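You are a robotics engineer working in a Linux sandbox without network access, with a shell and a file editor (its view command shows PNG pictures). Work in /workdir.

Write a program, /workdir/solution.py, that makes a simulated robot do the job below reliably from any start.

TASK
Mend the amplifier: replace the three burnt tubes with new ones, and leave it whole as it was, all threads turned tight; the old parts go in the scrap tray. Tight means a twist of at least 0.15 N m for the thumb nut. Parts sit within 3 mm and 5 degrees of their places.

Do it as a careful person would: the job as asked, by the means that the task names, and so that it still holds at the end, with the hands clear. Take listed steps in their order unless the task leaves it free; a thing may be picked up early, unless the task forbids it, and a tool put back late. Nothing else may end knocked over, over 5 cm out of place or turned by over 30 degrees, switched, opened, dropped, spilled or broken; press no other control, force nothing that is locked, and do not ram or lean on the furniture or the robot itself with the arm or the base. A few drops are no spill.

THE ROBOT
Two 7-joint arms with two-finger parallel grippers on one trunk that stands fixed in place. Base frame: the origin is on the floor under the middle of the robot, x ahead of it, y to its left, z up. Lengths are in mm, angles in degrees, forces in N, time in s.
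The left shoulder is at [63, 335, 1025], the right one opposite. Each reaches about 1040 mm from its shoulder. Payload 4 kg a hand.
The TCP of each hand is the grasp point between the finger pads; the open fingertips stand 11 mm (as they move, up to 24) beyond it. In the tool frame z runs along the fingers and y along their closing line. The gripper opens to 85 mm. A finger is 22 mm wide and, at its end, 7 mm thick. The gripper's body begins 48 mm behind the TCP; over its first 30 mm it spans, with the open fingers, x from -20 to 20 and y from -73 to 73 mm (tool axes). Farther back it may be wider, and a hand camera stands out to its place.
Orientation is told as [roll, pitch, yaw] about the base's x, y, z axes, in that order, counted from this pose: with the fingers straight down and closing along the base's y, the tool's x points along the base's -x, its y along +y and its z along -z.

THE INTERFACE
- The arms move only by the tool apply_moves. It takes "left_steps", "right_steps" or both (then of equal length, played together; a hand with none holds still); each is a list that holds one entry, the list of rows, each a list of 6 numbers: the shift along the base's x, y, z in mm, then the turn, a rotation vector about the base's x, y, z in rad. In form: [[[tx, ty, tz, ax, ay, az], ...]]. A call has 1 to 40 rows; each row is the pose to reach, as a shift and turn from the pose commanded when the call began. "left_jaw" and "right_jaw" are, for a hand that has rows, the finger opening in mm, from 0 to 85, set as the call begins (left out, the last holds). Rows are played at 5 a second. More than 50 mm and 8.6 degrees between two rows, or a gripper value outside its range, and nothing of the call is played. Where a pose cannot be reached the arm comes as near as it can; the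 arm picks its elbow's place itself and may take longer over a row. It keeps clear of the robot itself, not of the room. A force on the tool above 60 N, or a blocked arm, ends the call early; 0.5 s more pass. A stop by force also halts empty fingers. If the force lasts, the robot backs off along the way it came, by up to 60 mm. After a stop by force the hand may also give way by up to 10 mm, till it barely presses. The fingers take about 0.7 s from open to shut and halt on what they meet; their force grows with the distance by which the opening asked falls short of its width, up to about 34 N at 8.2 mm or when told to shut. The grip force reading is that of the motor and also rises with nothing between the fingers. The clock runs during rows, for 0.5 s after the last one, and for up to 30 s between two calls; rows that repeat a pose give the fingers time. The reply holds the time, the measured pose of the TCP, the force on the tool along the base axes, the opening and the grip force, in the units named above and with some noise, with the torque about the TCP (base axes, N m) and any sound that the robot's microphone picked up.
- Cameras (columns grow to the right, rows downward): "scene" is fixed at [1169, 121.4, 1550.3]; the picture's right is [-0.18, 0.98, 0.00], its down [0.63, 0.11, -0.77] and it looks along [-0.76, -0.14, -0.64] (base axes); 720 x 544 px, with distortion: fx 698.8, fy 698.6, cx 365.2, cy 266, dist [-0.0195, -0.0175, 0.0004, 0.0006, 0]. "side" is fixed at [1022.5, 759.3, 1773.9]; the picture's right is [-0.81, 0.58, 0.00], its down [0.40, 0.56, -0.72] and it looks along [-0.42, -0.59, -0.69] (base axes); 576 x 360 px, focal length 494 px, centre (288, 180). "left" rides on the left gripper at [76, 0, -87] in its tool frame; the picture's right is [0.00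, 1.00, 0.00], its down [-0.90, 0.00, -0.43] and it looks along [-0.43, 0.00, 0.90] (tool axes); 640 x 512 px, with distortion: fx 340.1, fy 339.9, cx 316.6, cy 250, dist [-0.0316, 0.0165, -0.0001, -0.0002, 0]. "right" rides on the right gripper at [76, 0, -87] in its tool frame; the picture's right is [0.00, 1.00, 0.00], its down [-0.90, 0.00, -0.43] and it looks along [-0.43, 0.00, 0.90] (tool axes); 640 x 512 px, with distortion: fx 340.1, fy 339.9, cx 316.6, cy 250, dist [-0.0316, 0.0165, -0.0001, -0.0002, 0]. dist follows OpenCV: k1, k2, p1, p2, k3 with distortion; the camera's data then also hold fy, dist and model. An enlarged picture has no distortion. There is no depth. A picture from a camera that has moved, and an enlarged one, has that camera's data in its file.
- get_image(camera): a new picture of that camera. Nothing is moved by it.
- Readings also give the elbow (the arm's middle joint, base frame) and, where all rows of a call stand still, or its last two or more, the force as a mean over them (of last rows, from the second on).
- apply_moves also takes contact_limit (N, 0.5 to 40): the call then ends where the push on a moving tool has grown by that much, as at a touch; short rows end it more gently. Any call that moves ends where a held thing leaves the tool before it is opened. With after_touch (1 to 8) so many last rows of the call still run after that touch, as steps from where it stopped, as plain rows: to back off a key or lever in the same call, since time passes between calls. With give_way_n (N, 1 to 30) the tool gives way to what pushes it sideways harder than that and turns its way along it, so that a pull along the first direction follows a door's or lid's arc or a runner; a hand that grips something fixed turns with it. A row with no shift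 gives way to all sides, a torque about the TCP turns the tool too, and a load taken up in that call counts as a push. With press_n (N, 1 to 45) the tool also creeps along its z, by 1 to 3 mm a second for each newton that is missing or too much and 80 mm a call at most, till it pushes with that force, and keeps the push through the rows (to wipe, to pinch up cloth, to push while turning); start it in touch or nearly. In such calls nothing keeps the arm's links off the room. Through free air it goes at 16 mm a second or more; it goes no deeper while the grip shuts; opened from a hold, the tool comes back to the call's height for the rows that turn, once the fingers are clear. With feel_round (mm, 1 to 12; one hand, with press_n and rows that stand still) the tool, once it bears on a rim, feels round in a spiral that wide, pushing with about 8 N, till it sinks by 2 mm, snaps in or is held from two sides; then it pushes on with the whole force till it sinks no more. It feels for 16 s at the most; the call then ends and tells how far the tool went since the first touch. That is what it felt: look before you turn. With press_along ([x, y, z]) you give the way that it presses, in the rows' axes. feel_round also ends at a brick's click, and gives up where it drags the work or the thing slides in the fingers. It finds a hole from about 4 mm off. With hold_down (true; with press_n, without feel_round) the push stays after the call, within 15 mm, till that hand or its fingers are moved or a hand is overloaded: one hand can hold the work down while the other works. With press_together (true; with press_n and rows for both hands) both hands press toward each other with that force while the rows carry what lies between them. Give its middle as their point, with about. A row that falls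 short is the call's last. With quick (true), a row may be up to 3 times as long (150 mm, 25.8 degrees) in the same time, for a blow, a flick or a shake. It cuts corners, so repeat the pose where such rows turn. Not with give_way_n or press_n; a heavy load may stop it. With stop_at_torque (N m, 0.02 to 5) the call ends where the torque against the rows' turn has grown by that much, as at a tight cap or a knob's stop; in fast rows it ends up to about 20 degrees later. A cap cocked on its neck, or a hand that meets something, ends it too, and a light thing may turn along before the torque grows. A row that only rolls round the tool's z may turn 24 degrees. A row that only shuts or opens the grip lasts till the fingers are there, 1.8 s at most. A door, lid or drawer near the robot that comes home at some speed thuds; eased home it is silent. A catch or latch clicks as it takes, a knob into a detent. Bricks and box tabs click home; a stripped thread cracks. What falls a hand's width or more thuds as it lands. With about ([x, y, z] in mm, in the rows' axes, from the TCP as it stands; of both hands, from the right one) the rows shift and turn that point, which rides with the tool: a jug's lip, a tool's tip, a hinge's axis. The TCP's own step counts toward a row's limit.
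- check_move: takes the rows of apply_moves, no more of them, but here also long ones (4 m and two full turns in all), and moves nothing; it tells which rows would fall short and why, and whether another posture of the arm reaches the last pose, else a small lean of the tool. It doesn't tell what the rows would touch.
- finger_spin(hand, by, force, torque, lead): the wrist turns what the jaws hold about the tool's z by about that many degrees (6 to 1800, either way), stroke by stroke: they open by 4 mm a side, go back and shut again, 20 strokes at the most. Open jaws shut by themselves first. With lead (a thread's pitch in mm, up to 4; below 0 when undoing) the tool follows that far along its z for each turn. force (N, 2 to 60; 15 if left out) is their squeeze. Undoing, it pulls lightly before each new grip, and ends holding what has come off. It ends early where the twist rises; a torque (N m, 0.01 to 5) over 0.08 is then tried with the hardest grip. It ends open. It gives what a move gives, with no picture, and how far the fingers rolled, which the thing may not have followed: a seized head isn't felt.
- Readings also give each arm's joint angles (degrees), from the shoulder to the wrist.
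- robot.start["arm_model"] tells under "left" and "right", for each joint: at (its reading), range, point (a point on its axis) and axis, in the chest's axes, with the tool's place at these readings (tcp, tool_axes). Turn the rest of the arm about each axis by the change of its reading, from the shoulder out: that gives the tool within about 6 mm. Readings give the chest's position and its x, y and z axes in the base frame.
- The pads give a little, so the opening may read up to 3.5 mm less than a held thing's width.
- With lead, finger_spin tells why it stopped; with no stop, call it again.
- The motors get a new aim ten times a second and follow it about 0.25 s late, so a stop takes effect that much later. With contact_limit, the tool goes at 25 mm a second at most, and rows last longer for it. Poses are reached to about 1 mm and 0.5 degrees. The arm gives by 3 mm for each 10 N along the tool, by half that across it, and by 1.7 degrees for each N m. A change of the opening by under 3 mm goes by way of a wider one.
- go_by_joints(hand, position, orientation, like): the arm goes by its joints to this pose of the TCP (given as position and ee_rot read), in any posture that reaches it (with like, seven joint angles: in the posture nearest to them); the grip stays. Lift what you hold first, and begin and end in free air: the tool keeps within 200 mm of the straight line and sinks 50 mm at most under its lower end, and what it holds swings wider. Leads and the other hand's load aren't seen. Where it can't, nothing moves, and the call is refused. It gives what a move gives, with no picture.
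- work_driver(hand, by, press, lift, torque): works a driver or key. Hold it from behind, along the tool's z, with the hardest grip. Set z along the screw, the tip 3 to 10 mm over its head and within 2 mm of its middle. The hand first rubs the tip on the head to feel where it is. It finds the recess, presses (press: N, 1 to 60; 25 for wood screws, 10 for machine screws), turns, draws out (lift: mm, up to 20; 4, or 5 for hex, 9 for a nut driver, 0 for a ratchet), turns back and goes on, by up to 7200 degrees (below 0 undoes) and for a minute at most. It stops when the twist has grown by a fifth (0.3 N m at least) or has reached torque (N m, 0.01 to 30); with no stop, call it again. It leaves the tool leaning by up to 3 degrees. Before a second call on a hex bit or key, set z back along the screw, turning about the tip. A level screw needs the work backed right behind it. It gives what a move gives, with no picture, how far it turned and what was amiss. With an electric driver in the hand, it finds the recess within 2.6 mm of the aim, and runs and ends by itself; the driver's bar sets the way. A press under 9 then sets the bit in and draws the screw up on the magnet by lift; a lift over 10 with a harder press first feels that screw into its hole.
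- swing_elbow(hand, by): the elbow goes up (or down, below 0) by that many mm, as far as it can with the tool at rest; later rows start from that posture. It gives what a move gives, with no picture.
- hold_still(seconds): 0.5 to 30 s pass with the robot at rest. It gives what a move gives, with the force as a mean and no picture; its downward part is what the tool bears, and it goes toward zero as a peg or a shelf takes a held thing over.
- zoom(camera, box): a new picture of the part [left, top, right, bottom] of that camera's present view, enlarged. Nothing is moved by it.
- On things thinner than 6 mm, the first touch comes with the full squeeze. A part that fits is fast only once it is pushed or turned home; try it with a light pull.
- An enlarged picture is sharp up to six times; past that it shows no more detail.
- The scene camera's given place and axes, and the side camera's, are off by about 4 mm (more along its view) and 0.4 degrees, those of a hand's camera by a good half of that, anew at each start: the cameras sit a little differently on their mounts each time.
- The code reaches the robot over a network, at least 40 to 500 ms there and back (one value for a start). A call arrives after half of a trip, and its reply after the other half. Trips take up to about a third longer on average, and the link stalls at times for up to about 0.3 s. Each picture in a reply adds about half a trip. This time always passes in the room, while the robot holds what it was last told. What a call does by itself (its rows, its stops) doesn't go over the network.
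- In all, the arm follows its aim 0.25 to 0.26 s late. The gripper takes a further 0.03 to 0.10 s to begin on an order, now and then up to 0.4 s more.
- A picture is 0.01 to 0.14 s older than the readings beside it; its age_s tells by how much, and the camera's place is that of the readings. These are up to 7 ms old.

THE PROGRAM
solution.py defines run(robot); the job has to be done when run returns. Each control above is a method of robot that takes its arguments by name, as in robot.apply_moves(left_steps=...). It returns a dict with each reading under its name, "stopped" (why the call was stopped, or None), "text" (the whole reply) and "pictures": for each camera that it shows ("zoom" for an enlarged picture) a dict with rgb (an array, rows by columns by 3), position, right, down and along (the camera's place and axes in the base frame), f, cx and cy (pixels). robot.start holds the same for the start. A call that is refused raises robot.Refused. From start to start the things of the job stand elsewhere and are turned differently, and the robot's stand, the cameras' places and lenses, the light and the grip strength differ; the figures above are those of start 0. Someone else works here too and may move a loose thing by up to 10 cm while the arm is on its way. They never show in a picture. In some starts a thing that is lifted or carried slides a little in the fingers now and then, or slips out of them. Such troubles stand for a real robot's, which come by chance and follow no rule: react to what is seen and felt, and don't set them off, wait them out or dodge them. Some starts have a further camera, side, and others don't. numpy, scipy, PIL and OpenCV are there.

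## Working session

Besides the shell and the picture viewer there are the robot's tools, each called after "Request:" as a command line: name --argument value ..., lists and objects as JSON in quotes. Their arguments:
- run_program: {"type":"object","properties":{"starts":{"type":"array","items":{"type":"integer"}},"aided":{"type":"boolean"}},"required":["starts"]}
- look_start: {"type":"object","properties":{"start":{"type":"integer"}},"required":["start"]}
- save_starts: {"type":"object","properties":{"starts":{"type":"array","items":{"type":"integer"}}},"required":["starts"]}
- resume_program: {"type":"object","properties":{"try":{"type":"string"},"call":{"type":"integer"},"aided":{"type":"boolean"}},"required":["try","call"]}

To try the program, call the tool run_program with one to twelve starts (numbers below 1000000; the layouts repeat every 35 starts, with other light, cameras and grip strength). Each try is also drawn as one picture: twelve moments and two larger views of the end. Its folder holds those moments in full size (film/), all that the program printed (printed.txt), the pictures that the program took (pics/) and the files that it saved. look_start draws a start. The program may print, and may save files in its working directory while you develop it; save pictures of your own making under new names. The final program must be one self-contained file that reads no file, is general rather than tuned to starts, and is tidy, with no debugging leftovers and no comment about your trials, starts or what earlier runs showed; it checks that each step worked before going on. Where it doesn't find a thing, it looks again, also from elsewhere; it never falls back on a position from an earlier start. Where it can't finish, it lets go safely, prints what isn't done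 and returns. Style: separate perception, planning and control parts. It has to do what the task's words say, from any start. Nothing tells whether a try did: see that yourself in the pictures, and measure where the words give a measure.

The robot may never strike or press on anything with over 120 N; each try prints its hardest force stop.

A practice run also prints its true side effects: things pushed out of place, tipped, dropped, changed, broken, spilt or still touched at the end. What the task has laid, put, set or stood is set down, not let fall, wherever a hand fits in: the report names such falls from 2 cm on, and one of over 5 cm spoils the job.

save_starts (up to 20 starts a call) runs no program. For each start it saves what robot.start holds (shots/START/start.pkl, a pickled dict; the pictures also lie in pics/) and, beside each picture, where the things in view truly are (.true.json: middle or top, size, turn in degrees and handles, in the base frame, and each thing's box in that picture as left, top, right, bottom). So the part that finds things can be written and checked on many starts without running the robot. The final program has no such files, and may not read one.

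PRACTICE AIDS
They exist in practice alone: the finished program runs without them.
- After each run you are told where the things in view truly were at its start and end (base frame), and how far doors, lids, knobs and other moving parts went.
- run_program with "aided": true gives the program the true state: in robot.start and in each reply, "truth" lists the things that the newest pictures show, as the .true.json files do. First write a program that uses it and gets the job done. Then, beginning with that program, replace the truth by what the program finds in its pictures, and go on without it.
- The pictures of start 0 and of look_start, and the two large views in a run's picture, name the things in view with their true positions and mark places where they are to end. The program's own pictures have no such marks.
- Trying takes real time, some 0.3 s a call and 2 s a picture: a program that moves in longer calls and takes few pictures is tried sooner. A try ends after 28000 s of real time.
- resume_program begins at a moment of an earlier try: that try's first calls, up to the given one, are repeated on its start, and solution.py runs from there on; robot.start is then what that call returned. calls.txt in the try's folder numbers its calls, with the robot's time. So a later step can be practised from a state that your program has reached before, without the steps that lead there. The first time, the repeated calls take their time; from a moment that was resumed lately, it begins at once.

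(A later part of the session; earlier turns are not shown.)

```bash
cd /workdir; cat src/24_find.py src/40_kin.py
```

```text
def half_turned(thing):
    return Thing(thing.shape, nudged(thing.pose, np.r_[0, 0, 0, 0, 0, np.pi], Pose(thing.middle)))


def refine(thing, views, others=()):
    """Fit a thing that rests on something, in the few views that show it best."""
    views = [view for view in views if view.sees(thing.pose.point(thing.shape.skin(12.0))).mean() > 0.3]
    if thing.shape.round:
        views = [view for view in views if not hidden(thing.middle[None], view.camera.p, others)[0]]
    views = sorted(views, key=lambda view: np.linalg.norm(view.camera.p - thing.middle) / view.f[0])[:4]
    if not 5 < thing.tilt < 175:
        return fit(thing, views, (6, 6, 0.5, 0, 0, 6), (4, 2.5, 1.5, 1, 0.8), others=others)
    return fit(thing, views, (6, 6, 3, 5, 5, 10), (4, 3, 2, 1.5, 1, 0.8), others=others)


def find(shape, plan, views, levels, others, thorough=False):
    """Where a shape may be, best first: a coarse search on the plan, then a fit in the views."""
    if shape.kind:
        tilts = (92, 106, 76) if thorough else (92,)
        searches = [(sum((upright(shape, z) for z in levels), []), 0.0)]
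        searches += [(sum((lying(shape, z, tilt) for z in levels[:None if thorough and tilt == 92 else 1]), []), 0.4) for tilt in tilts]
    elif shape.round:
        searches = [([resting(shape, spin([0, 1, 0], tilt), z) for z in levels for tilt in (0, 180)], 0.0)]
    else:
        yaws = np.arange(-90, 90, 3.0) if shape is GUARD or shape is TRAY else np.arange(-180, 180, 3.0)
        searches = [(sum((upright(shape, z, yaws) for z in levels), []), 0.0)]
    found = []
    for rests, on_wood in searches:
        guesses = plan.search(shape, rests, 30 if shape.round else 2, 12.0 if shape.round else 40.0, on_wood)
        guesses = [guess for guess in guesses if not any(guess.overlaps(other) for other in others)][:12]
        for guess in guesses:
            found.append(best_of(refine(way, views, others) for way in [guess] + [half_turned(guess)] * bool(on_wood)))
            if found[-1].support > PLAIN_TO_SEE + 0.12 * thorough and identify(found[-1], views, others).shape is shape:
                return [found[-1]]
    found = sorted(found, key=lambda thing: -thing.support)
    return [thing for i, thing in enumerate(found[:6]) if thing.support > WORTH_A_LOOK
            and not any(thing.overlaps(better) for better in found[:i]) and identify(thing, views, others).shape is shape]


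def identify(tube, views, others):
    """The power and the rectifier tube look alike: gives the one that fits better at this place."""
    if tube.shape.kind not in (POWER, RECTIFIER):
        return tube
    kind = POWER if tube.shape.kind is RECTIFIER else RECTIFIER
    rival = kind.new if tube.shape is tube.shape.kind.new else kind.burnt
    starts = [0.0] if tube.tilt < 5 else [0.0, tube.shape.kind.length - kind.length]
    return best_of([tube] + [refine(Thing(rival, tube.pose @ Pose([0, 0, z])), views, others) for z in starts])


def confirm(thing, view, others):
    """Fit a thing in one view, as one that has at most slid a little on its level."""
    if thing.shape.round:
        return fit(thing, [view], (4, 4, 0.3, 0, 0, 4 * (thing.tilt > 5)), (3, 2, 1.5, 1, 0.7, 0.6), others=others)
    return fit(thing, [view], (4, 4, 0.3, 0, 0, 3), (5, 3, 2, 1.5, 1, 0.7), others=others)


def calibrate(mount, guard, near, far):
    """Solve for a camera's place on its hand together with the guard's place on the bench."""
    guard = fit(guard, near, (30, 30, 10, 0, 0, 30), (5, 4, 2.5), mount=mount)
    return fit(guard, near + far, (30, 30, 10, 0, 0, 30), (2.5, 1.5, 1, 1, 0.7, 0.7), mount=mount)


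def find_in_hand(load, view, others):
    """A held thing can only slide and turn between the pads."""
    hinge = Pose(view.tool.point([0, 0, 13]), view.tool.R)
    shifts = np.arange(-9, 9.1, 1.5)
    guesses = [load] + sweep(load, [view], hinge, [shifts, 0, shifts, 0, np.arange(-24, 24.1, 3), 0], others)
    fits = [fit(guess, [view], (3, 0.4, 3, 0.6, 6, 0.6 * (not load.shape.round)), (2, 1.3, 0.9, 0.6, 0.5), hinge, others)
            for guess in guesses]
    return fits[0] if fits[0].support > 0.9 * best_of(fits).support else best_of(fits)


def cap_brightness(tube, views, others):
    """How bright the top of a tube is. A burnt tube's is white, a sound one's mirrors the dark room."""
    length = tube.shape.kind.length
    points = tube.pose.point(np.vstack([ring(r, length - 1.0, spacing=1.0)[:, :3] for r in (2, 4, 6)]))
    values = [view.colours(points[view.sees(points) & ~hidden(points, view.camera.p, others)]).mean(axis=-1) for view in views]
    return float(np.median(np.concatenate(values))) if sum(map(len, values)) > 10 else np.nan


WORTH_A_LOOK, STILL_THERE, LIKELY, SURE_FROM_NEAR, PLAIN_TO_SEE = 0.14, 0.25, 0.28, 0.33, 0.38


class Relief:
    """How high the other things on the bench may be, and where the bench is bare."""

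    CLUTTER, UNSEEN = 36.0, 400.0

    def __init__(self, plan, level):
        self.low, self.cell, self.level = plan.low, plan.CELL, level
        self.points = plan.lattice(level, 1)
        first = round(level / plan.LEVEL_STEP)
        self.heights = np.full(plan.size, self.CLUTTER)
        for step in (7, 4, 2, 0):
            self.heights[ndimage.binary_opening(plan.wood(first + step)[0] > 0.8, iterations=2)] = step * plan.LEVEL_STEP
        self.heights = ndimage.median_filter(self.heights, 3)
        self.free = ndimage.distance_transform_edt(self.heights == 0) * self.cell

    def erase(self, thing):
        """A known thing needs no place in the relief."""
        near = np.linalg.norm(self.points - thing.middle, axis=-1) < thing.shape.extent + 40
        under = np.min([thing.distance(self.points[near] + UP * z) for z in (2, 14, 28)], axis=0) < 7
        self.heights[near] = np.where(under, 0.0, self.heights[near])
        self.free = ndimage.distance_transform_edt(self.heights == 0) * self.cell

    def cells(self, points):
        cells = np.round((points[:, :2] - self.low) / self.cell).astype(int)
        inside = np.clip(cells, 0, np.array(self.heights.shape) - 1)
        return tuple(inside.T), cells - inside

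    def top(self, points):
        cells, beyond = self.cells(points)
        return self.level + np.where(beyond[:, 0] > 0, self.UNSEEN, np.where(beyond[:, 0] < 0, 0.0, self.heights[cells]))

    def bare_around(self, points):
        """How far the bench is bare round all these points."""
        cells, beyond = self.cells(points)
        return 0.0 if beyond.any() else float(self.free[cells].min())


class Scene:
    """What is known of the bench: the things of the job by their shapes, and the relief of the rest."""

    def __init__(self, level):
        self.things, self.relief, self.level = {}, None, level

    def __getitem__(self, shape):
        return self.things[shape]

    def __contains__(self, shape):
        return shape in self.things

    def put(self, thing):
        self.things[thing.shape] = thing
        return thing

    def drop(self, shape):
        self.things.pop(shape, None)

    def without(self, *shapes):
        return [thing for shape, thing in self.things.items() if shape not in shapes]

    def riders(self, base):
        """The things that stand on or in the amplifier or the tray."""
        if base not in (AMPLIFIER, TRAY) or base not in self:
            return []
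        return [thing for thing in self.without(AMPLIFIER, TRAY, HOLDER) if self.is_on(thing, base)]

    def is_on(self, thing, base):
        place = self[base].pose.local(thing.middle)
        return bool(np.all(place[:2] > base.low[:2] + 4) and np.all(place[:2] < base.high[:2] - 4)
                    and (base is TRAY or place[2] > CHASSIS_LEVEL))

    def move(self, thing):
        """Note a thing's new pose; what rides on it goes along."""
        for rider in self.riders(thing.shape):
            self.put(Thing(rider.shape, thing.pose @ self[thing.shape].pose.inverse() @ rider.pose, rider.support))
        return self.put(thing)

    def levels_near(self, point, radius):
        """The heights at which something may rest near this point; the bench comes first."""
        tops = {HOLDER: [14.0], TRAY: [TRAY_FLOOR], AMPLIFIER: [CHASSIS_LEVEL, TRANSFORMER_LEVEL], GUARD: [0.0]}
        return [self.level] + [self[shape].pose.p[2] + z for shape in tops if shape in self for z in tops[shape]
                               if np.linalg.norm((self[shape].middle - point)[:2]) < radius + shape.extent]


# ======================================================================================
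# Planning
# ======================================================================================

class Kinematics:
    """An arm as ball, hinge and ball joint, measured from the robot's own model of it."""

    ELBOW_SWINGS = (20.0, 35.0, 5.0, 50.0, 65.0)

    def __init__(self, model, chest):
        axes, points = np.array(model["axis"], float), np.array(model["point"], float)
        self.limits = np.array(model["range"], float)
        self.shoulder = chest.point([points[0][0], points[0][1], points[1][2]])
        self.outward = np.sign(self.shoulder[1])
        self.upper = abs((points[3] - points[1]) @ axes[2])
        self.fore = abs((points[5] - points[3]) @ axes[4])
        self.hand = np.linalg.norm(np.array(model["tcp"]) - points[5])
        straighten, self.signs = np.eye(3), np.ones(7)
        for i, (axis, reading) in enumerate(zip(axes, model["at"])):
            self.signs[i] = np.sign((straighten @ axis)[1 if i % 2 else 2])
            straighten = straighten @ spin(axis, -reading)
        self.flange = straighten @ np.array(model["tool_axes"], float).T

    def wrist(self, pose):
        return pose.p - self.hand * pose.axis

    def slack(self, pose):
        """How much farther the wrist could go from the shoulder."""
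        return self.upper + self.fore - np.linalg.norm(self.wrist(pose) - self.shoulder)

    def tool_rotation(self, joints):
        R = np.eye(3)
        for i, angle in enumerate(np.asarray(joints) * self.signs):
            R = R @ spin([0, 1, 0] if i % 2 else UP, angle)
        return R @ self.flange

    def solve(self, pose, swing):
        """Joint angles with the elbow swung outward by this angle from its highest place."""
        line = self.wrist(pose) - self.shoulder
        span = min(np.linalg.norm(line), self.upper + self.fore - 0.5)
        line = unit(line)
        high = unit(UP - line * line[2])
        aside = np.cos(np.radians(swing)) * high + np.sin(np.radians(swing)) * self.outward * np.cross(high, line)
        along = (span ** 2 + self.upper ** 2 - self.fore ** 2) / (2 * span)
        elbow = along * line + np.sqrt(max(self.upper ** 2 - along ** 2, 0.0)) * aside
        upper, fore, hinge = unit(elbow), unit(span * line - elbow), np.cross(aside, line)
        first = np.column_stack([np.cross(hinge, upper), hinge, upper])
        last = np.column_stack([np.cross(hinge, fore), hinge, fore]).T @ pose.R @ self.flange.T
        angles = self._ball(first) + [angle_between(upper, fore)] + self._ball(last)
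        return np.array(angles) * self.signs

    @staticmethod
    def _ball(R):
        return list(np.degrees([np.arctan2(R[1, 2], R[0, 2]), np.arccos(np.clip(R[2, 2], -1, 1)),
                                np.arctan2(R[2, 1], -R[2, 0])]))

    def margin(self, joints):
        """Degrees that are left to the nearest joint limit, or to a straight wrist."""
        room = np.minimum(joints - self.limits[:, 0], self.limits[:, 1] - joints)
        return min(np.delete(room, 3).min(), self.limits[3, 1] - joints[3], abs(joints[5]) - 5.0)

    def posture(self, poses):
        """The elbow swing that suits all these poses best: (margin, joints at the first pose)."""
        best = None
        for rank, swing in enumerate(self.ELBOW_SWINGS):
            joints = [self.solve(pose, swing) for pose in poses]
            margin = min(self.margin(q) for q in joints)
            if best is None or min(margin, 25.0) - 2 * rank > best[0]:
                best = (min(margin, 25.0) - 2 * rank, margin, joints[0])
            if margin > 23.0:
                break
        return best[1], best[2]

    def comfort(self, poses):
        """Above zero where the arm can take all these poses; the larger, the easier."""
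        slack = min(self.slack(pose) for pose in poses) - 8.0
        return slack if slack < 0 else min(slack / 2, self.posture(poses)[0] - 5.0)


    def within_reach(self, pose):
        """The pose, with the hand tipped toward the shoulder as far as is needed to reach it."""
        axis = np.cross(pose.axis, pose.p - self.shoulder)
        for tip in np.arange(0.0, 40.0, 2.0):
            tipped = Pose(pose.p, spin(axis, tip) @ pose.R)
            if self.slack(tipped) > 14.0:
                break
        return tipped

    def winding(self, start, goal, roll_now):
        """Waypoints on a straight line that turn the way round that the wrist's range allows."""
        first, last = self.posture([start])[1], self.posture([goal])[1]
        first[6] += 360.0 * round((roll_now - first[6]) / 360.0)
        swing = turn_onto(start.axis, goal.axis)
        roll = np.degrees(rotvec(goal.R @ (swing @ start.R).T) @ goal.axis)
        turns = [self.tool_rotation(first + (last - first) * share) for share in np.linspace(0, 1, 9)]
        expected = sum(np.degrees(rotvec(b @ a.T) @ b[:, 2]) for a, b in zip(turns, turns[1:]))
        roll += 360.0 * round((expected - roll) / 360.0)
        count = int(max(abs(roll) / 25.0, start.gap(goal)[0] / 40.0, angle_between(start.axis, goal.axis) / 12.0)) + 1
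        return [Pose(start.p + (goal.p - start.p) * s, from_rotvec(rotvec(swing) * s) @ start.R @ yawed(roll * s))
                for s in np.arange(count + 1) / count]
```

```bash
cd /workdir; cat src/42_plan.py
```

```text
class Hold:
    """A way to hold a thing: a point of it lies between the pads, so deep beyond the TCP."""

    def __init__(self, point, yaw, lean, depth, cost):
        R = tool_axes(yaw, lean)
        self.grip, self.cost = Pose(np.array(point, float) - R[:, 2] * depth, R).inverse(), cost


def holds_of(shape):
    if shape is NUT:
        return [Hold([0, 0, 0], 0, 0, NUT_DEPTH, 0.0)]
    if shape is GUARD:
        return [Hold([0, along, -5.5], yaw, lean, 10, abs(along) / 12 + cost)
                for along in (0, -25, 25) for yaw in (-90, 90) for lean, cost in ((-15, 0), (0, 0.3), (15, 0.6), (-25, 1))]
    kind = shape.kind
    holds = [Hold([0, 0, kind.length - 14], 0, lean, 11, cost)
             for lean, cost in ((12, 0), (20, 0.3), (5, 0.6), (28, 0.9), (-4, 2), (-12, 3), (-20, 4), (-28, 5))]
    for lean, cost in ((45, 3), (55, 3.3), (36, 3.6), (65, 4), (-65, 5), (78, 4.5), (-78, 4.5), (90, 4.5), (-90, 4.5), (105, 5), (-105, 5)):
        below_axis = (kind.radius - 2.2 - 11 * abs(np.cos(np.radians(lean)))) / abs(np.sin(np.radians(lean)))
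        holds.append(Hold([0, 0, kind.length - 11 - kind.radius], 0, lean, FINGER_TIP - below_axis, cost))
    return holds


NUT_DEPTH = 26.0


def width_of(shape):
    """How wide a thing is where it is held."""
    return 2 * shape.kind.radius if shape.kind else shape.high[0] - shape.low[0]


def turns_of(shape, pose):
    """The turns about its own axis that leave a thing looking the same; a lying one gets a level turn."""
    if not shape.round:
        return [Pose([0, 0, 0])]
    first = bearing(pose.R[2]) if abs(pose.axis[2]) < 0.98 else 0.0
    return [Pose([0, 0, 0], yawed(first + turn)) for turn in range(0, 360, 15)]


class Goal:
    """Where a thing may go: a pose in the axes of the thing that takes it up, or on the bench."""

    def __init__(self, base, pose, cost=0.0):
        self.base, self.pose, self.cost = base, pose, cost

    def world(self, scene):
        return scene[self.base].pose @ self.pose if self.base else self.pose


class Stance:
    """The hand at a thing: the tool's pose, how far the fingers open there, and the thing's goal or own pose."""

    def __init__(self, tool, jaw, goal, cost):
        self.tool, self.jaw, self.goal, self.cost = tool, jaw, goal, cost


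@functools.lru_cache(maxsize=None)
def hand_cloud(opening, spacing):
    """Points on the hand, the room that each needs, and where each box's points begin."""
    boxes = gripper(opening) + [Box((-50, 50), (-50, 50), (-340, -230))]
    fingers = [box.high[2] > -30 for box in boxes]
    skins = [box.skin(spacing * (1 if finger else 1.8 if box.high[2] > -130 else 3.5)) for box, finger in zip(boxes, fingers)]
    counts = [len(skin) for skin in skins]
    return np.vstack(skins), np.repeat(np.where(fingers, 1.2, 4.0), counts), np.cumsum([0] + counts[:-1])


def look_pose(target, distance, yaw, elevation):
    """The tool's pose for a look at the target, which then lies above the fingers in the picture."""
    R = tool_axes(yaw, 56.5 - elevation)
    sight = heading(yaw) * np.cos(np.radians(elevation)) - UP * np.sin(np.radians(elevation))
    return Pose(target - sight * distance - R @ CAMERA_ON_TOOL.p, R)


def eye_of(tool):
    return tool.point(CAMERA_ON_TOOL.p)


class Planner:
    """Chooses holds, places, routes and viewpoints that suit the arm and keep clear of the scene."""

    OVER_ALL_TUBES = 100.0

    def __init__(self, scene):
        self.scene = scene

    # ---- Room and comfort

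    def tightness(self, tool, opening, things):
        """What it costs that the hand comes down to this pose close by these things; infinite where it would touch."""
        points, needs, starts = hand_cloud(round(opening), 4.5)
        points = tool.point(points)
        if (points[:, 2] - needs).min() < self.scene.level:
            return np.inf
        room, swept = np.full(len(points), 8.0), points + UP * np.array([0, 30, 60, 90])[:, None, None]
        for thing in things:
            near = np.nonzero(within(swept, thing.middle - thing.shape.extent - 12, thing.middle + thing.shape.extent + 12))
            np.minimum.at(room, near[1], thing.distance(swept[near], 12.0) - needs[near[1]])
            if room.min() < 0:
                return np.inf
        clutter = np.maximum(self.scene.relief.top(points) + needs - points[:, 2], 0) if self.scene.relief else [0]
        return np.sum((1 - np.minimum.reduceat(room, starts) / 8) ** 2) + 0.12 * np.mean(np.sort(clutter)[-12:])

    def stance(self, arm, shape, grip, goal, budget):
        """The hand at a thing that is at this goal; None where that costs more than the budget."""
        thing = Thing(shape, goal.world(self.scene))
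        tool, width, others = thing.pose @ grip.inverse(), width_of(shape), self.scene.without(shape)
        comfort = arm.comfort([tool, arm.within_reach(tool.raised(40))])
        cost = goal.cost + self.slant_cost(tool) + 3 * max(0.0, 1 - comfort / 22) ** 2
        if comfort < 0 or cost > budget:
            return None
        cost += 0.5 * self.tightness(tool, width, others) + 3 * hidden(thing.skin(12.0), eye_of(tool.raised(30)), others).mean()
        if cost > budget:
            return None
        tight, jaw = min((self.tightness(tool, jaw, others + [thing]), jaw) for jaw in (width + 18, width + 9))
        return Stance(tool, jaw, goal, cost + tight) if cost + tight < budget else None

    @staticmethod
    def slant_cost(tool):
        return (angle_between(tool.axis, -UP) / 55) ** 2

    def best_stance(self, arm, shape, grip, goals, budget=30.0):
        options = []
        for goal in goals:
            pose = goal.world(self.scene)
            for turn in turns_of(shape, pose):
                tool = pose @ turn @ grip.inverse()
                if tool.axis[2] < 0.1 and arm.slack(tool) > 8:
                    options.append((goal.cost + self.slant_cost(tool), Goal(goal.base, goal.pose @ turn, goal.cost)))
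        best, patience = None, 60
        for least, goal in sorted(options, key=lambda option: option[0]):
            patience -= best is not None
            if least > budget or patience < 0:
                break
            stance = self.stance(arm, shape, grip, goal, budget)
            if stance:
                best, budget = stance, stance.cost - 0.15
        return best

    def transfer(self, arms, thing, goals, budget=30.0):
        """The best way to take a thing to one of the goals: (arm, hold, stance at the thing), or None.

        arms maps each arm that may do it to the cost of using it.
        """
        best = None
        for hold, (arm, cost) in itertools.product(sorted(holds_of(thing.shape), key=lambda hold: hold.cost), arms.items()):
            left = budget - hold.cost - cost
            pick = self.best_stance(arm, thing.shape, hold.grip, [Goal(None, thing.pose)], left)
            place = pick and self.best_stance(arm, thing.shape, hold.grip, goals, left - pick.cost)
            if place:
                best, budget = (arm, hold, pick), hold.cost + cost + pick.cost + place.cost - 0.3
        return best

    # ---- Routes

    def clearance(self, tool, opening, load):
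        """How far the hand and its load keep from all things, up to 15 mm."""
        points = hand_cloud(round(opening), 9.0)[0]
        points = tool.point(np.vstack([points, load.skin()]) if load else points)
        points = points[points[:, 2] < self.scene.level + 200]
        if not len(points):
            return 15.0
        return min([points[:, 2].min() - self.scene.level - self.OVER_ALL_TUBES + 15]
                   + [thing.distance(points).min() for thing in self.scene.things.values()])

    def route(self, arm, start, goal, roll_now, opening, load):
        """Waypoints that go straight up, across at the lowest height that is clear, and straight down."""
        low, high = sorted((start.p[2], goal.p[2]))
        for z in np.arange(low, high + 260, 20.0):
            ends = [pose if pose.p[2] >= z else arm.within_reach(pose.at_height(z)) for pose in (start, goal)]
            across = [arm.within_reach(pose) for pose in arm.winding(*ends, roll_now)[1:-1]]
            if all(self.clearance(pose, opening, load) > 14 for pose in [ends[0], *across, ends[1]]):
                break
        return [ends[0], *across, ends[1], goal]

    def hover(self, arm, tool, thing, carried):
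        """The lowest pose over a stance from which the camera has a clear view of the thing."""
        others, points = self.scene.without(thing.shape), thing.skin(12.0)
        lowest = (points if carried else tool.point([[0, 0, FINGER_TIP]]))[:, 2].min()
        first = max(32.0 if carried else 55.0, self.scene.level + self.OVER_ALL_TUBES - 20 * carried - lowest)
        poses = [arm.within_reach(tool.raised(first + more)) for more in (0, 20, 40, 60, 80)]
        shown = [(pose @ tool.inverse()).point(points) if carried else points for pose in poses]
        hid = [hidden(seen, eye_of(pose), others).mean() + 0.02 * i for i, (pose, seen) in enumerate(zip(poses, shown))]
        return poses[int(np.argmin(hid))]

    # ---- Viewpoints

    def vantage(self, arm, target, distance, taken, others, load, yaws=range(0, 360, 30)):
        """A pose for a look at the target from another side than those taken, or None."""
        options = []
        for yaw, elevation, far in itertools.product(yaws, (50, 62, 75, 90, 105, 118), (1.0, 1.25)):
            pose = look_pose(target, distance * far, yaw, elevation)
            if arm.slack(pose) > 14 and eye_of(pose)[0] < REACH_AHEAD:
                apart = min([angle_between(eye_of(pose) - target, eye - target) for eye in taken] + [48.0])
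                options.append((apart / 12 - abs(abs(elevation - 90) - 26) / 15 - 3 * far - self.slant_cost(pose), pose))
        around = target + 14 * np.vstack([np.eye(3), -np.eye(3)[:2]])
        best = (-np.inf, None)
        for merit, pose in sorted(options, key=lambda option: -option[0]):
            if merit < best[0] + 0.1:
                break
            comfort = arm.comfort([pose])
            if comfort > 3 and self.clearance(pose, 85, load) > 14:
                merit -= max(0.0, 1 - comfort / 25) + 6 * hidden(around, eye_of(pose), others).mean()
                best = max(best, (merit, pose), key=lambda option: option[0])
        return best[1]

    # ---- Goals

    def room_for(self, thing, base=None):
        """How far a thing would be from all others but its base, up to 40 mm."""
        points = thing.skin()
        return min([40.0] + [other.distance(points, 40.0).min() for other in self.scene.without(thing.shape, base)])

    def tray_goals(self, shape):
        """A tube leans with its pins on the floor of the tray, so that it has hardly any way to tip."""
        goals = []
        for yaw, lane, back in itertools.product(range(0, 360, 90), (-46, -23, 0, 23, 46), (12, 36)):
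            start = Pose([0, 0, TRAY_FLOOR], yawed(yaw)) @ Pose([-min(back + shape.kind.length - 70, 50), lane, 0])
            flat = start @ Pose([0, 0, shape.high[0]], spin([0, 1, 0], 90))
            room = self.room_for(Thing(shape, self.scene[TRAY].pose @ flat), TRAY)
            for tilt, cost in ((62, 0.0), (52, 0.6), (42, 2.0)):
                turned = spin([0, 1, 0], tilt)
                leaning = start @ Pose([0, 0, resting(shape, turned, 0).p[2]], turned)
                goals.append(Goal(TRAY, leaning, cost + 0.02 * (46 - abs(lane)) + 8 * max(0.0, 1 - room / 16)))
        return sorted(goals, key=lambda goal: goal.cost)[:48]

    def bench_goals(self, shape, near, turns):
        """Bare places of the bench near a point, for a thing that rests in one of these turns."""
        goals = []
        for dx, dy, R in itertools.product(range(-160, 161, 40), range(-240, 241, 40), turns):
            thing = Thing(shape, resting(shape, R, self.scene.level).shifted([near[0] + dx, near[1] + dy, 0]))
            bare = self.scene.relief.bare_around(thing.skin(12.0))
            room = min(bare, self.room_for(thing)) if bare > 12 else 0.0
            if room > 12:
                goals.append(Goal(None, thing.pose, np.hypot(dx, dy) / 150 + 4 * (1 - room / 40) + abs(thing.middle[0] - HANDY_X) / 80))
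        return sorted(goals, key=lambda goal: goal.cost)[:12]


REACH_AHEAD, HANDY_X = 840.0, 630.0


def seat(along):
    return Pose([0, along, SEAT_LEVEL])


GUARD_SEAT, NUT_SEAT = Pose([0, 0, GUARD_LEVEL]), Pose([0, 0, GUARD_LEVEL])
GUARD_RESTS = [Goal(AMPLIFIER, Pose([71.3, along, TRANSFORMER_LEVEL + 3]), abs(along) / 40) for along in (0, -20, 20, -35, 35)]
NUT_RESTS = [Goal(AMPLIFIER, Pose([back, 0, CHASSIS_LEVEL + 0.2 * abs(tip)], spin([0, 1, 0], tip)), abs(tip) / 3)
             for back in (56, 64, 72) for tip in (0, -4)]
```

```bash
cd /workdir; cat src/50_hand.py src/52_look.py
```

```text
# ======================================================================================
# Control
# ======================================================================================

class Trouble(Exception):
    """A step did not work out; the message says what is wrong."""


class Astray(Trouble):
    """A thing is not where it was believed to be; near is where to look for it first."""

    def __init__(self, shape, near):
        super().__init__(f"the {shape.name} is not where it should be")
        self.shape, self.near = shape, near


class Missing(Trouble):
    """A thing was looked for all over the bench in vain."""


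class Hand:
    """One arm with its gripper and camera. Its load is a thing in the tool's axes."""

    ROW_SECONDS, MAX_ROWS = 0.2, 40

    def __init__(self, robot, name, readings):
        self.robot, self.name, self.readings = robot, name, readings
        chest = Pose(readings["chest position"], np.array(readings["chest axes"], float).T)
        self.arm = Kinematics(readings["arm_model"][name], chest)
        self.mount, self.load = Mount(), None

    def call(self, control, **arguments):
        try:
            reply = getattr(self.robot, control)(**arguments)
        except self.robot.Refused as refusal:
            raise Trouble(f"the {self.name} arm refused {control}: {refusal}") from refusal
        self.readings.update({key: value for key, value in reply.items() if key.startswith(("left_", "right_"))})
        return reply

    # ---- Senses

    def reading(self, key):
        return np.array(self.readings[f"{self.name}_{key}"], float)

    @property
    def pose(self):
        turn = Rotation.from_euler("xyz", self.reading("ee_rot"), degrees=True).as_matrix()
        return Pose(self.reading("position") + self.mount.bias, turn @ TOOL_DOWN)

    @property
    def opening(self):
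        return float(self.reading("opening"))

    def carried(self):
        return Thing(self.load.shape, self.pose @ self.load.pose)

    def force(self):
        """The force on the tool at rest, as a mean."""
        self.call("hold_still", seconds=0.5)
        return self.reading("ft_force")

    def picture(self, box=None):
        reply = self.call("zoom", camera=self.name, box=[float(v) for v in box]) if box else self.call("get_image", camera=self.name)
        return View(next(iter(reply["pictures"].values())), self.mount, self.opening)

    def look(self, target, size):
        """A picture that shows about this many mm round the target."""
        x, y, depth = (self.pose @ CAMERA_ON_TOOL).local(target)
        half = max(44.0, FOCAL_LENGTH * size / 2 / max(depth, 1.0)) * np.array([1.25, 1.0])
        if half[1] > 215:
            return self.picture()
        centre = np.clip(PICTURE_SIZE / 2 + FOCAL_LENGTH * np.array([x, y]) / depth, half, PICTURE_SIZE - half)
        return self.picture([*(centre - half), *(centre + half)])

    # ---- Moves

    def steps(self, origin, poses):
        """The rows that lead from the origin through these poses."""
        rows, before = [], np.zeros(3)
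        for pose in poses:
            turn = rotvec(pose.R @ origin.R.T)
            before = min(turn, turn - 2 * np.pi * unit(turn), key=lambda way: np.linalg.norm(way - before))
            rows.append([float(v) for v in (*(pose.p - origin.p), *before)])
        return {f"{self.name}_steps": [rows]}

    def play(self, origin, poses, jaw=None, **options):
        """One call of rows. Gives why it was stopped, or None, and notices a load that has gone."""
        if jaw is not None:
            options[f"{self.name}_jaw"] = float(np.clip(jaw, 0, 85))
        stopped = self.call("apply_moves", **self.steps(origin, poses), **options)["stopped"]
        if self.load and stopped:
            self.force()
        if self.load and self.opening < 0.6 * width_of(self.load.shape):
            lost, self.load = self.carried(), None
            raise Astray(lost.shape, lost.middle)
        return stopped

    def stay(self, jaw=None, **options):
        return self.play(self.pose, [self.pose] * 2, jaw, **options)

    def sample(self, waypoints, speed, turn_speed):
        """Poses, one a row, along straight pieces through the waypoints; the ends are eased."""
        points, times = [self.pose, *waypoints], [0.0]
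            distance, angle = a.gap(b)
            times.append(times[-1] + max(distance / speed, angle / turn_speed, 1e-6))
        full = int(np.ceil(times[-1] / self.ROW_SECONDS))
        steps = np.array([0.5] + [1.0] * (full - 1) + [0.5, 0.2]) if full > 1 else np.array([0.7, 0.3])
        poses = []
        for t in np.cumsum(steps) / steps.sum() * times[-1]:
            i = min(int(np.searchsorted(times, t)), len(times) - 1)
            poses.append(points[i - 1].toward(points[i], (t - times[i - 1]) / (times[i] - times[i - 1])))
        return poses

    def glide(self, *waypoints, jaw=None, speed=150.0, turn_speed=38.0, **options):
        """Go through the waypoints. Gives why the move was stopped, or None."""
        poses, origin = self.sample(waypoints, speed, turn_speed), self.pose
        while poses:
            count = 1
            while count < min(len(poses), self.MAX_ROWS) and origin.gap(poses[count])[1] < 170.0:
                count += 1
            part, poses = poses[:count], poses[count:]
            stopped = self.play(origin, part, jaw, **options)
            if stopped:
                return stopped
            if np.any(np.array(self.pose.gap(part[-1])) > (15.0, 5.0)):
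                return "the arm fell short"
            origin, jaw = part[-1], None
        return None

    def feel(self, *waypoints, speed=25.0, limit=5.0):
        """Go slowly, and stop at a touch. Gives whether there was one."""
        return bool(self.glide(*waypoints, speed=speed, turn_speed=15.0, contact_limit=limit))

    def settle(self, pose):
        """Take out what is left of the way to a pose."""
        for _ in range(3):
            if max(self.pose.gap(pose)) < 0.35 or self.feel(pose):
                break

    def feel_round(self, radius, push):
        self.stay(press_n=push, feel_round=radius, press_along=[0, 0, -1])

    def rise(self, height, speed=60.0):
        self.glide(self.pose.raised(min(height, 22.0)), self.arm.within_reach(self.pose.raised(height)), speed=speed)

    def can_follow(self, waypoints):
        return "every row is in reach" in self.call("check_move", **self.steps(self.pose, waypoints[-self.MAX_ROWS:]))["text"]

    def jump(self, pose):
        """Go by the joints, through free air, into the posture that suits the pose best."""
        angles = Rotation.from_matrix(pose.R @ TOOL_DOWN).as_euler("xyz", degrees=True)
        self.call("go_by_joints", hand=self.name, position=[float(v) for v in pose.p - self.mount.bias],
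                  orientation=[float(v) for v in angles], like=[float(v) for v in self.arm.posture([pose])[1]])


class Crew:
    """The two hands. While one is at work over the bench, the other waits at its side."""

    def __init__(self, robot, planner):
        readings = dict(robot.start)
        self.right, self.left = self.hands = [Hand(robot, name, readings) for name in ("right", "left")]
        self.planner, self.parked = planner, set()

    def holder_of(self, shape):
        return next((hand for hand in self.hands if hand.load and hand.load.shape is shape), None)

    def travel(self, hand, goal, then=(), jaw=None):
        """Take a hand through free air to a pose from which it can go on through the poses to come."""
        for other in self.hands:
            if other is not hand:
                self.park(other)
        self.parked.discard(hand)
        self.go(hand, goal, then, jaw)

    def park(self, hand):
        if hand not in self.parked:
            self.go(hand, self.berth(hand, tool_axes(50 * hand.arm.outward)))
            self.parked.add(hand)

    @staticmethod
    def berth(hand, R):
        return Pose(hand.arm.shoulder + [310, 100 * hand.arm.outward, 125], turn_onto(R[:, 2], -UP) @ R)

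    def route(self, hand, goal):
        return self.planner.route(hand.arm, hand.pose, goal, hand.reading("joint angles")[6], hand.opening, hand.load)

    def go(self, hand, goal, then=(), jaw=None):
        way = self.route(hand, goal)
        if not hand.can_follow([*way, *then]):
            hand.glide(*self.route(hand, self.berth(hand, hand.pose.R)))
            if hand.pose.p[2] < self.planner.scene.level + 280:
                raise Trouble(f"the {hand.name} arm cannot rise")
            hand.jump(self.berth(hand, goal.R))
            way = self.route(hand, goal)
        stopped = hand.glide(*way, jaw=jaw)
        if stopped:
            raise Trouble(f"the {hand.name} arm did not get to its place: {stopped}")


class Lookout:
    """Takes the hands' cameras round the bench and keeps the scene up to date."""

    # A camera's place (x, y, z), the tool's yaw and its lean; y counts from the shoulder or from the stud.
    OVERLOOKS = [(420, -35, 1230, 10, 10), (400, -275, 1230, -20, 10)]
    SCANS = {"right": [(650, -200, 1130, 75, 20)],
             "left": [(420, 430, 1110, 15, 18), (420, 230, 1110, 5, 18), (660, 330, 1120, -80, 10),
                      (620, 540, 1110, -90, 10), (620, 170, 1130, 90, 10)]}
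    HALVES = ([0, 20, 330, 284], [310, 20, 640, 284])

    def __init__(self, crew, planner):
        self.crew, self.planner, self.scene = crew, planner, planner.scene
        self.sought, self.hard_to_see = {}, set()

    # ---- The first look round

    def stand_at(self, hand, x, y, z, yaw, lean):
        R = tool_axes(yaw, lean)
        pose = Pose([x, y, z] - R @ CAMERA_ON_TOOL.p, R)
        for _ in range(15):
            if hand.arm.comfort([pose]) < 3:
                pose = pose.shifted(15 * unit((hand.arm.shoulder - pose.p) * [1, 1, 0]))
        self.crew.travel(hand, pose)

    def overlook(self, hand):
        views, side = [], hand.arm.outward
        for x, y, z, yaw, lean in self.OVERLOOKS:
            self.stand_at(hand, x, hand.arm.shoulder[1] + side * y, z, side * yaw, lean)
            views.append(hand.picture())
        return views

    def circle(self, hand, guard):
        """Views of the guard with the hand turned four ways."""
        views, target = [], guard.pose.p
        for yaw in guard.pose.yaw + hand.arm.outward * np.array([90, 0, -90, 180]):
            pose = self.planner.vantage(hand.arm, target, 200, [], [], hand.load, [yaw])
            if pose:
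                self.crew.travel(hand, pose)
                hand.force()
                views.append(hand.picture())
        return views

    def spot_guard(self):
        """The guard is the easiest thing to find. Gives it, and the hand that saw it with its far and near views."""
        far = []
        for hand in self.crew.hands:
            far += self.overlook(hand)
            plan = Floorplan(far, (400, -400), (820, 400))
            for levels in ((0,), (-32, -24, -16, -8, 8, 16, 24, 32)):
                tops = [self.scene.level + level + GUARD_LEVEL for level in levels]
                for guess in plan.search(GUARD, [Pose([0, 0, z], yawed(yaw)) for z in tops for yaw in range(-60, 61, 3)], 2, 40.0):
                    self.scene.put(Thing(AMPLIFIER, self.scene.put(guess).pose @ GUARD_SEAT.inverse()))
                    near = self.circle(hand, guess)
                    guard = fit(guess, near, (30, 30, 10, 0, 0, 30), (6, 5, 4, 2.5, 1.5))
                    if guard.support > LIKELY:
                        return guard, hand, far, near
        self.scene.things.clear()
        raise Missing("the amplifier was not found")

    def survey(self):
        """Find the things of the job, and learn how each camera sits on its hand."""
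        guard, first, far, near = self.spot_guard()
        sharp, known = [], None
        self.place_amplifier(guard, near)
        for hand in sorted(self.crew.hands, key=lambda hand: hand is not first):
            near = near if hand is first else self.circle(hand, guard)
            for x, y, z, yaw, lean in self.SCANS[hand.name]:
                self.stand_at(hand, x, guard.pose.p[1] + y, z, yaw, lean)
                far.append(hand.picture())
                sharp += [hand.picture(box) for box in self.HALVES]
            guard = calibrate(hand.mount, guard, near, [view for view in far + sharp if view.mount is hand.mount])
            hand.mount.bias = np.zeros(3) if known is None else known.pose.p - guard.pose.p
            if known is None:
                known = guard
                self.place_amplifier(guard, near)
        self.read_bench(far, sharp)

    def place_amplifier(self, guard, views):
        self.scene.level = guard.pose.p[2] - GUARD_LEVEL
        ways = [Thing(AMPLIFIER, guard.pose @ Pose([0, 0, 0], yawed(yaw)) @ GUARD_SEAT.inverse()) for yaw in (0, 180)]
        base = max(ways, key=lambda way: fit(way, views, (1, 1, 0, 0, 0, 1), (1.5, 1), others=[guard]).support)
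        self.scene.put(base)
        for shape, pose in [(GUARD, GUARD_SEAT), (NUT, NUT_SEAT), (RECTIFIER.burnt, seat(RECTIFIER_SOCKET)), (POWER.burnt, seat(POWER_SOCKET)),
                            *zip((SOUND_PREAMP.new, PREAMP.burnt), map(seat, PREAMP_SOCKETS))]:
            self.scene.put(Thing(shape, base.pose @ pose))

    def read_bench(self, far, sharp):
        scene, y = self.scene, self.scene[AMPLIFIER].pose.p[1]
        plan = Floorplan(far, (400, y - 440), (900, y + 620), scene.without())
        bench = plan.lattice(scene.level, 2)[18:90]
        for hand in self.crew.hands:
            hand.mount.learn_wood(np.vstack([view.colours(bench)[view.sees(bench)] for view in far if view.mount is hand.mount]))
        scene.relief = Relief(plan, scene.level)
        for shape in (TRAY, HOLDER):
            found = best_of(find(shape, plan, far + sharp, [scene.level], scene.without()))
            if found and found.support > LIKELY:
                scene.put(found)
            elif shape is TRAY:
                self.sought[shape] = []
        levels = [scene.level] + [scene.level + 14.0] * (HOLDER in scene)
        for kind in KINDS:
            leads = find(kind.new, plan, sharp, levels, scene.without())
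            self.sought[kind.new] = [lead.middle for lead in leads]
            if leads and leads[0].support > LIKELY:
                scene.put(leads[0])
        for shape in (AMPLIFIER, TRAY, HOLDER):
            if shape in scene:
                scene.relief.erase(scene[shape])
        for view in far + sharp:
            view.release()

    # ---- Looking again

    def around(self, point, size, distance, count, others):
        """Views of a place from several sides, by the hand that is better placed for it."""
        def bother(hand):
            return np.linalg.norm(point - hand.arm.shoulder) + 70 * (hand in self.crew.parked) + 150 * bool(hand.load)

        views = []
        for hand in sorted(self.crew.hands, key=bother):
            while len(views) < count:
                pose = self.planner.vantage(hand.arm, point, distance, [view.camera.p for view in views], others, hand.load)
                if not pose:
                    break
                self.crew.travel(hand, pose)
                views.append(hand.look(point, size))
        return views

    def search(self, shape, point, size, distance):
        """Where a shape may be round this point, best first."""
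        others = self.scene.without(shape, *(rider.shape for rider in self.scene.riders(shape)))
        views = self.around(point, size, distance, 3, others)
        plan = Floorplan(views, point - size / 2, point + size / 2, others)
        levels = self.scene.levels_near(point, size / 2) if shape.round or shape is GUARD else [self.scene.level]
        return find(shape, plan, views, levels, others, thorough=True) if views else []

    def leads_to(self, shape):
        """The places to look at closely: those that are suspected, then what a wider and wider search turns up."""
        suspected = self.sought[shape]
        yield from suspected
        centre = suspected[0] if suspected else self.scene[AMPLIFIER].middle
        y = self.scene[AMPLIFIER].pose.p[1]
        tiles = [np.array([x, y + dy, self.scene.level + 25]) for x in (550, 730) for dy in range(-330, 551, 220)]
        tiles.sort(key=lambda tile: np.linalg.norm(tile - centre))
        for tile in [np.r_[centre[:2], self.scene.level + 35]] * bool(suspected) + tiles:
            yield from (lead.middle for lead in self.search(shape, tile, 270 + 2 * shape.extent, 290)[:3])

    def make_sure(self, shape):
        """If a thing is being sought, find it."""
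        if shape not in self.sought:
            return self.scene[shape]
        for point in self.leads_to(shape):
            found = best_of(self.search(shape, point, 90 + 2 * shape.extent, 200 + shape.extent / 2))
            if found and found.support > SURE_FROM_NEAR:
                if shape in self.scene and self.scene[shape].overlaps(found) and self.scene[shape].support < 0:
                    self.hard_to_see.add(shape)
                del self.sought[shape]
                self.scene.relief.erase(found)
                return self.scene.move(found)
        self.scene.drop(shape)
        raise Missing(f"the {shape.name} was not found")

    def recheck(self, hand, shape):
        """Look at a thing from where the hand is, and correct its place."""
        thing = self.scene[shape]
        others = self.scene.without(shape) + ([hand.carried()] if hand.load else [])
        seen = confirm(thing, hand.look(thing.middle, 2 * shape.extent + 30), others)
        if seen.support > STILL_THERE:
            self.hard_to_see.discard(shape)
            self.scene.move(seen)
        elif shape not in self.hard_to_see:
            thing.support = -1.0
            raise Astray(shape, thing.middle)

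    def check_load(self, hand):
        """Look at what the hand holds, and correct how it sits between the fingers."""
        load = hand.carried()
        view = hand.look(load.middle, 2 * load.shape.extent + 25)
        seen = find_in_hand(Thing(load.shape, view.tool @ hand.load.pose), view, self.scene.without())
        if seen.support > LIKELY:
            grip = view.tool.inverse() @ seen.pose
            distance, angle = hand.load.pose.gap(grip)
            hand.load = Thing(load.shape, hand.load.pose.toward(grip, 1.0 if distance > 3 or angle > 4 else 0.4))

    def measure(self, hand, shape):
        """Where a part sits on the amplifier, with its height and tilt, seen from two sides."""
        thing, others = self.scene[shape], self.scene.without(shape)
        views = self.around(thing.middle, 2 * shape.extent + 40, 190, 2, others)
        guesses = [Thing(shape, thing.pose.raised(z)) for z in (0, 4, 8)]
        return best_of(fit(guess, views, (3, 3, 4, 4, 4, 2), (3, 2, 1.5, 1, 0.7), others=others) for guess in guesses)

    def tell_preamps_apart(self):
        """Of the two small tubes, the one with the white top is burnt."""
        pair = [self.scene[SOUND_PREAMP.new], self.scene[PREAMP.burnt]]
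        others = self.scene.without(*(tube.shape for tube in pair))
        views = self.around((pair[0].middle + pair[1].middle) / 2 + 20 * UP, 110, 200, 2, others)
        sound, burnt = (cap_brightness(tube, views, others) for tube in pair)
        if not abs(sound - burnt) > 0.1 * max(sound, burnt):
            raise Trouble("it cannot be told which preamp tube is burnt")
        if sound > burnt:
            for tube, other in zip(pair, pair[::-1]):
                self.scene.put(Thing(tube.shape, other.pose))

    def review_tray(self):
        """Old tubes roll about in the tray; see where they have come to rest."""
        tray = self.scene[TRAY]
        scrap = [thing.shape for thing in self.scene.riders(TRAY) if thing.shape.kind]
        views = self.around(tray.middle, 220, 250, 2, self.scene.without(TRAY, *scrap))
        self.scene.put(best_of([tray, refine(tray, views, self.scene.without(TRAY))]))
        plan = Floorplan(views, tray.middle - 110, tray.middle + 110)
        for count, shape in enumerate(scrap):
            others = self.scene.without(*scrap[count:])
            found = best_of(find(shape, plan, views, [self.scene.level + TRAY_FLOOR], others))
            if found and self.scene.is_on(found, TRAY):
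                self.scene.put(found)
```

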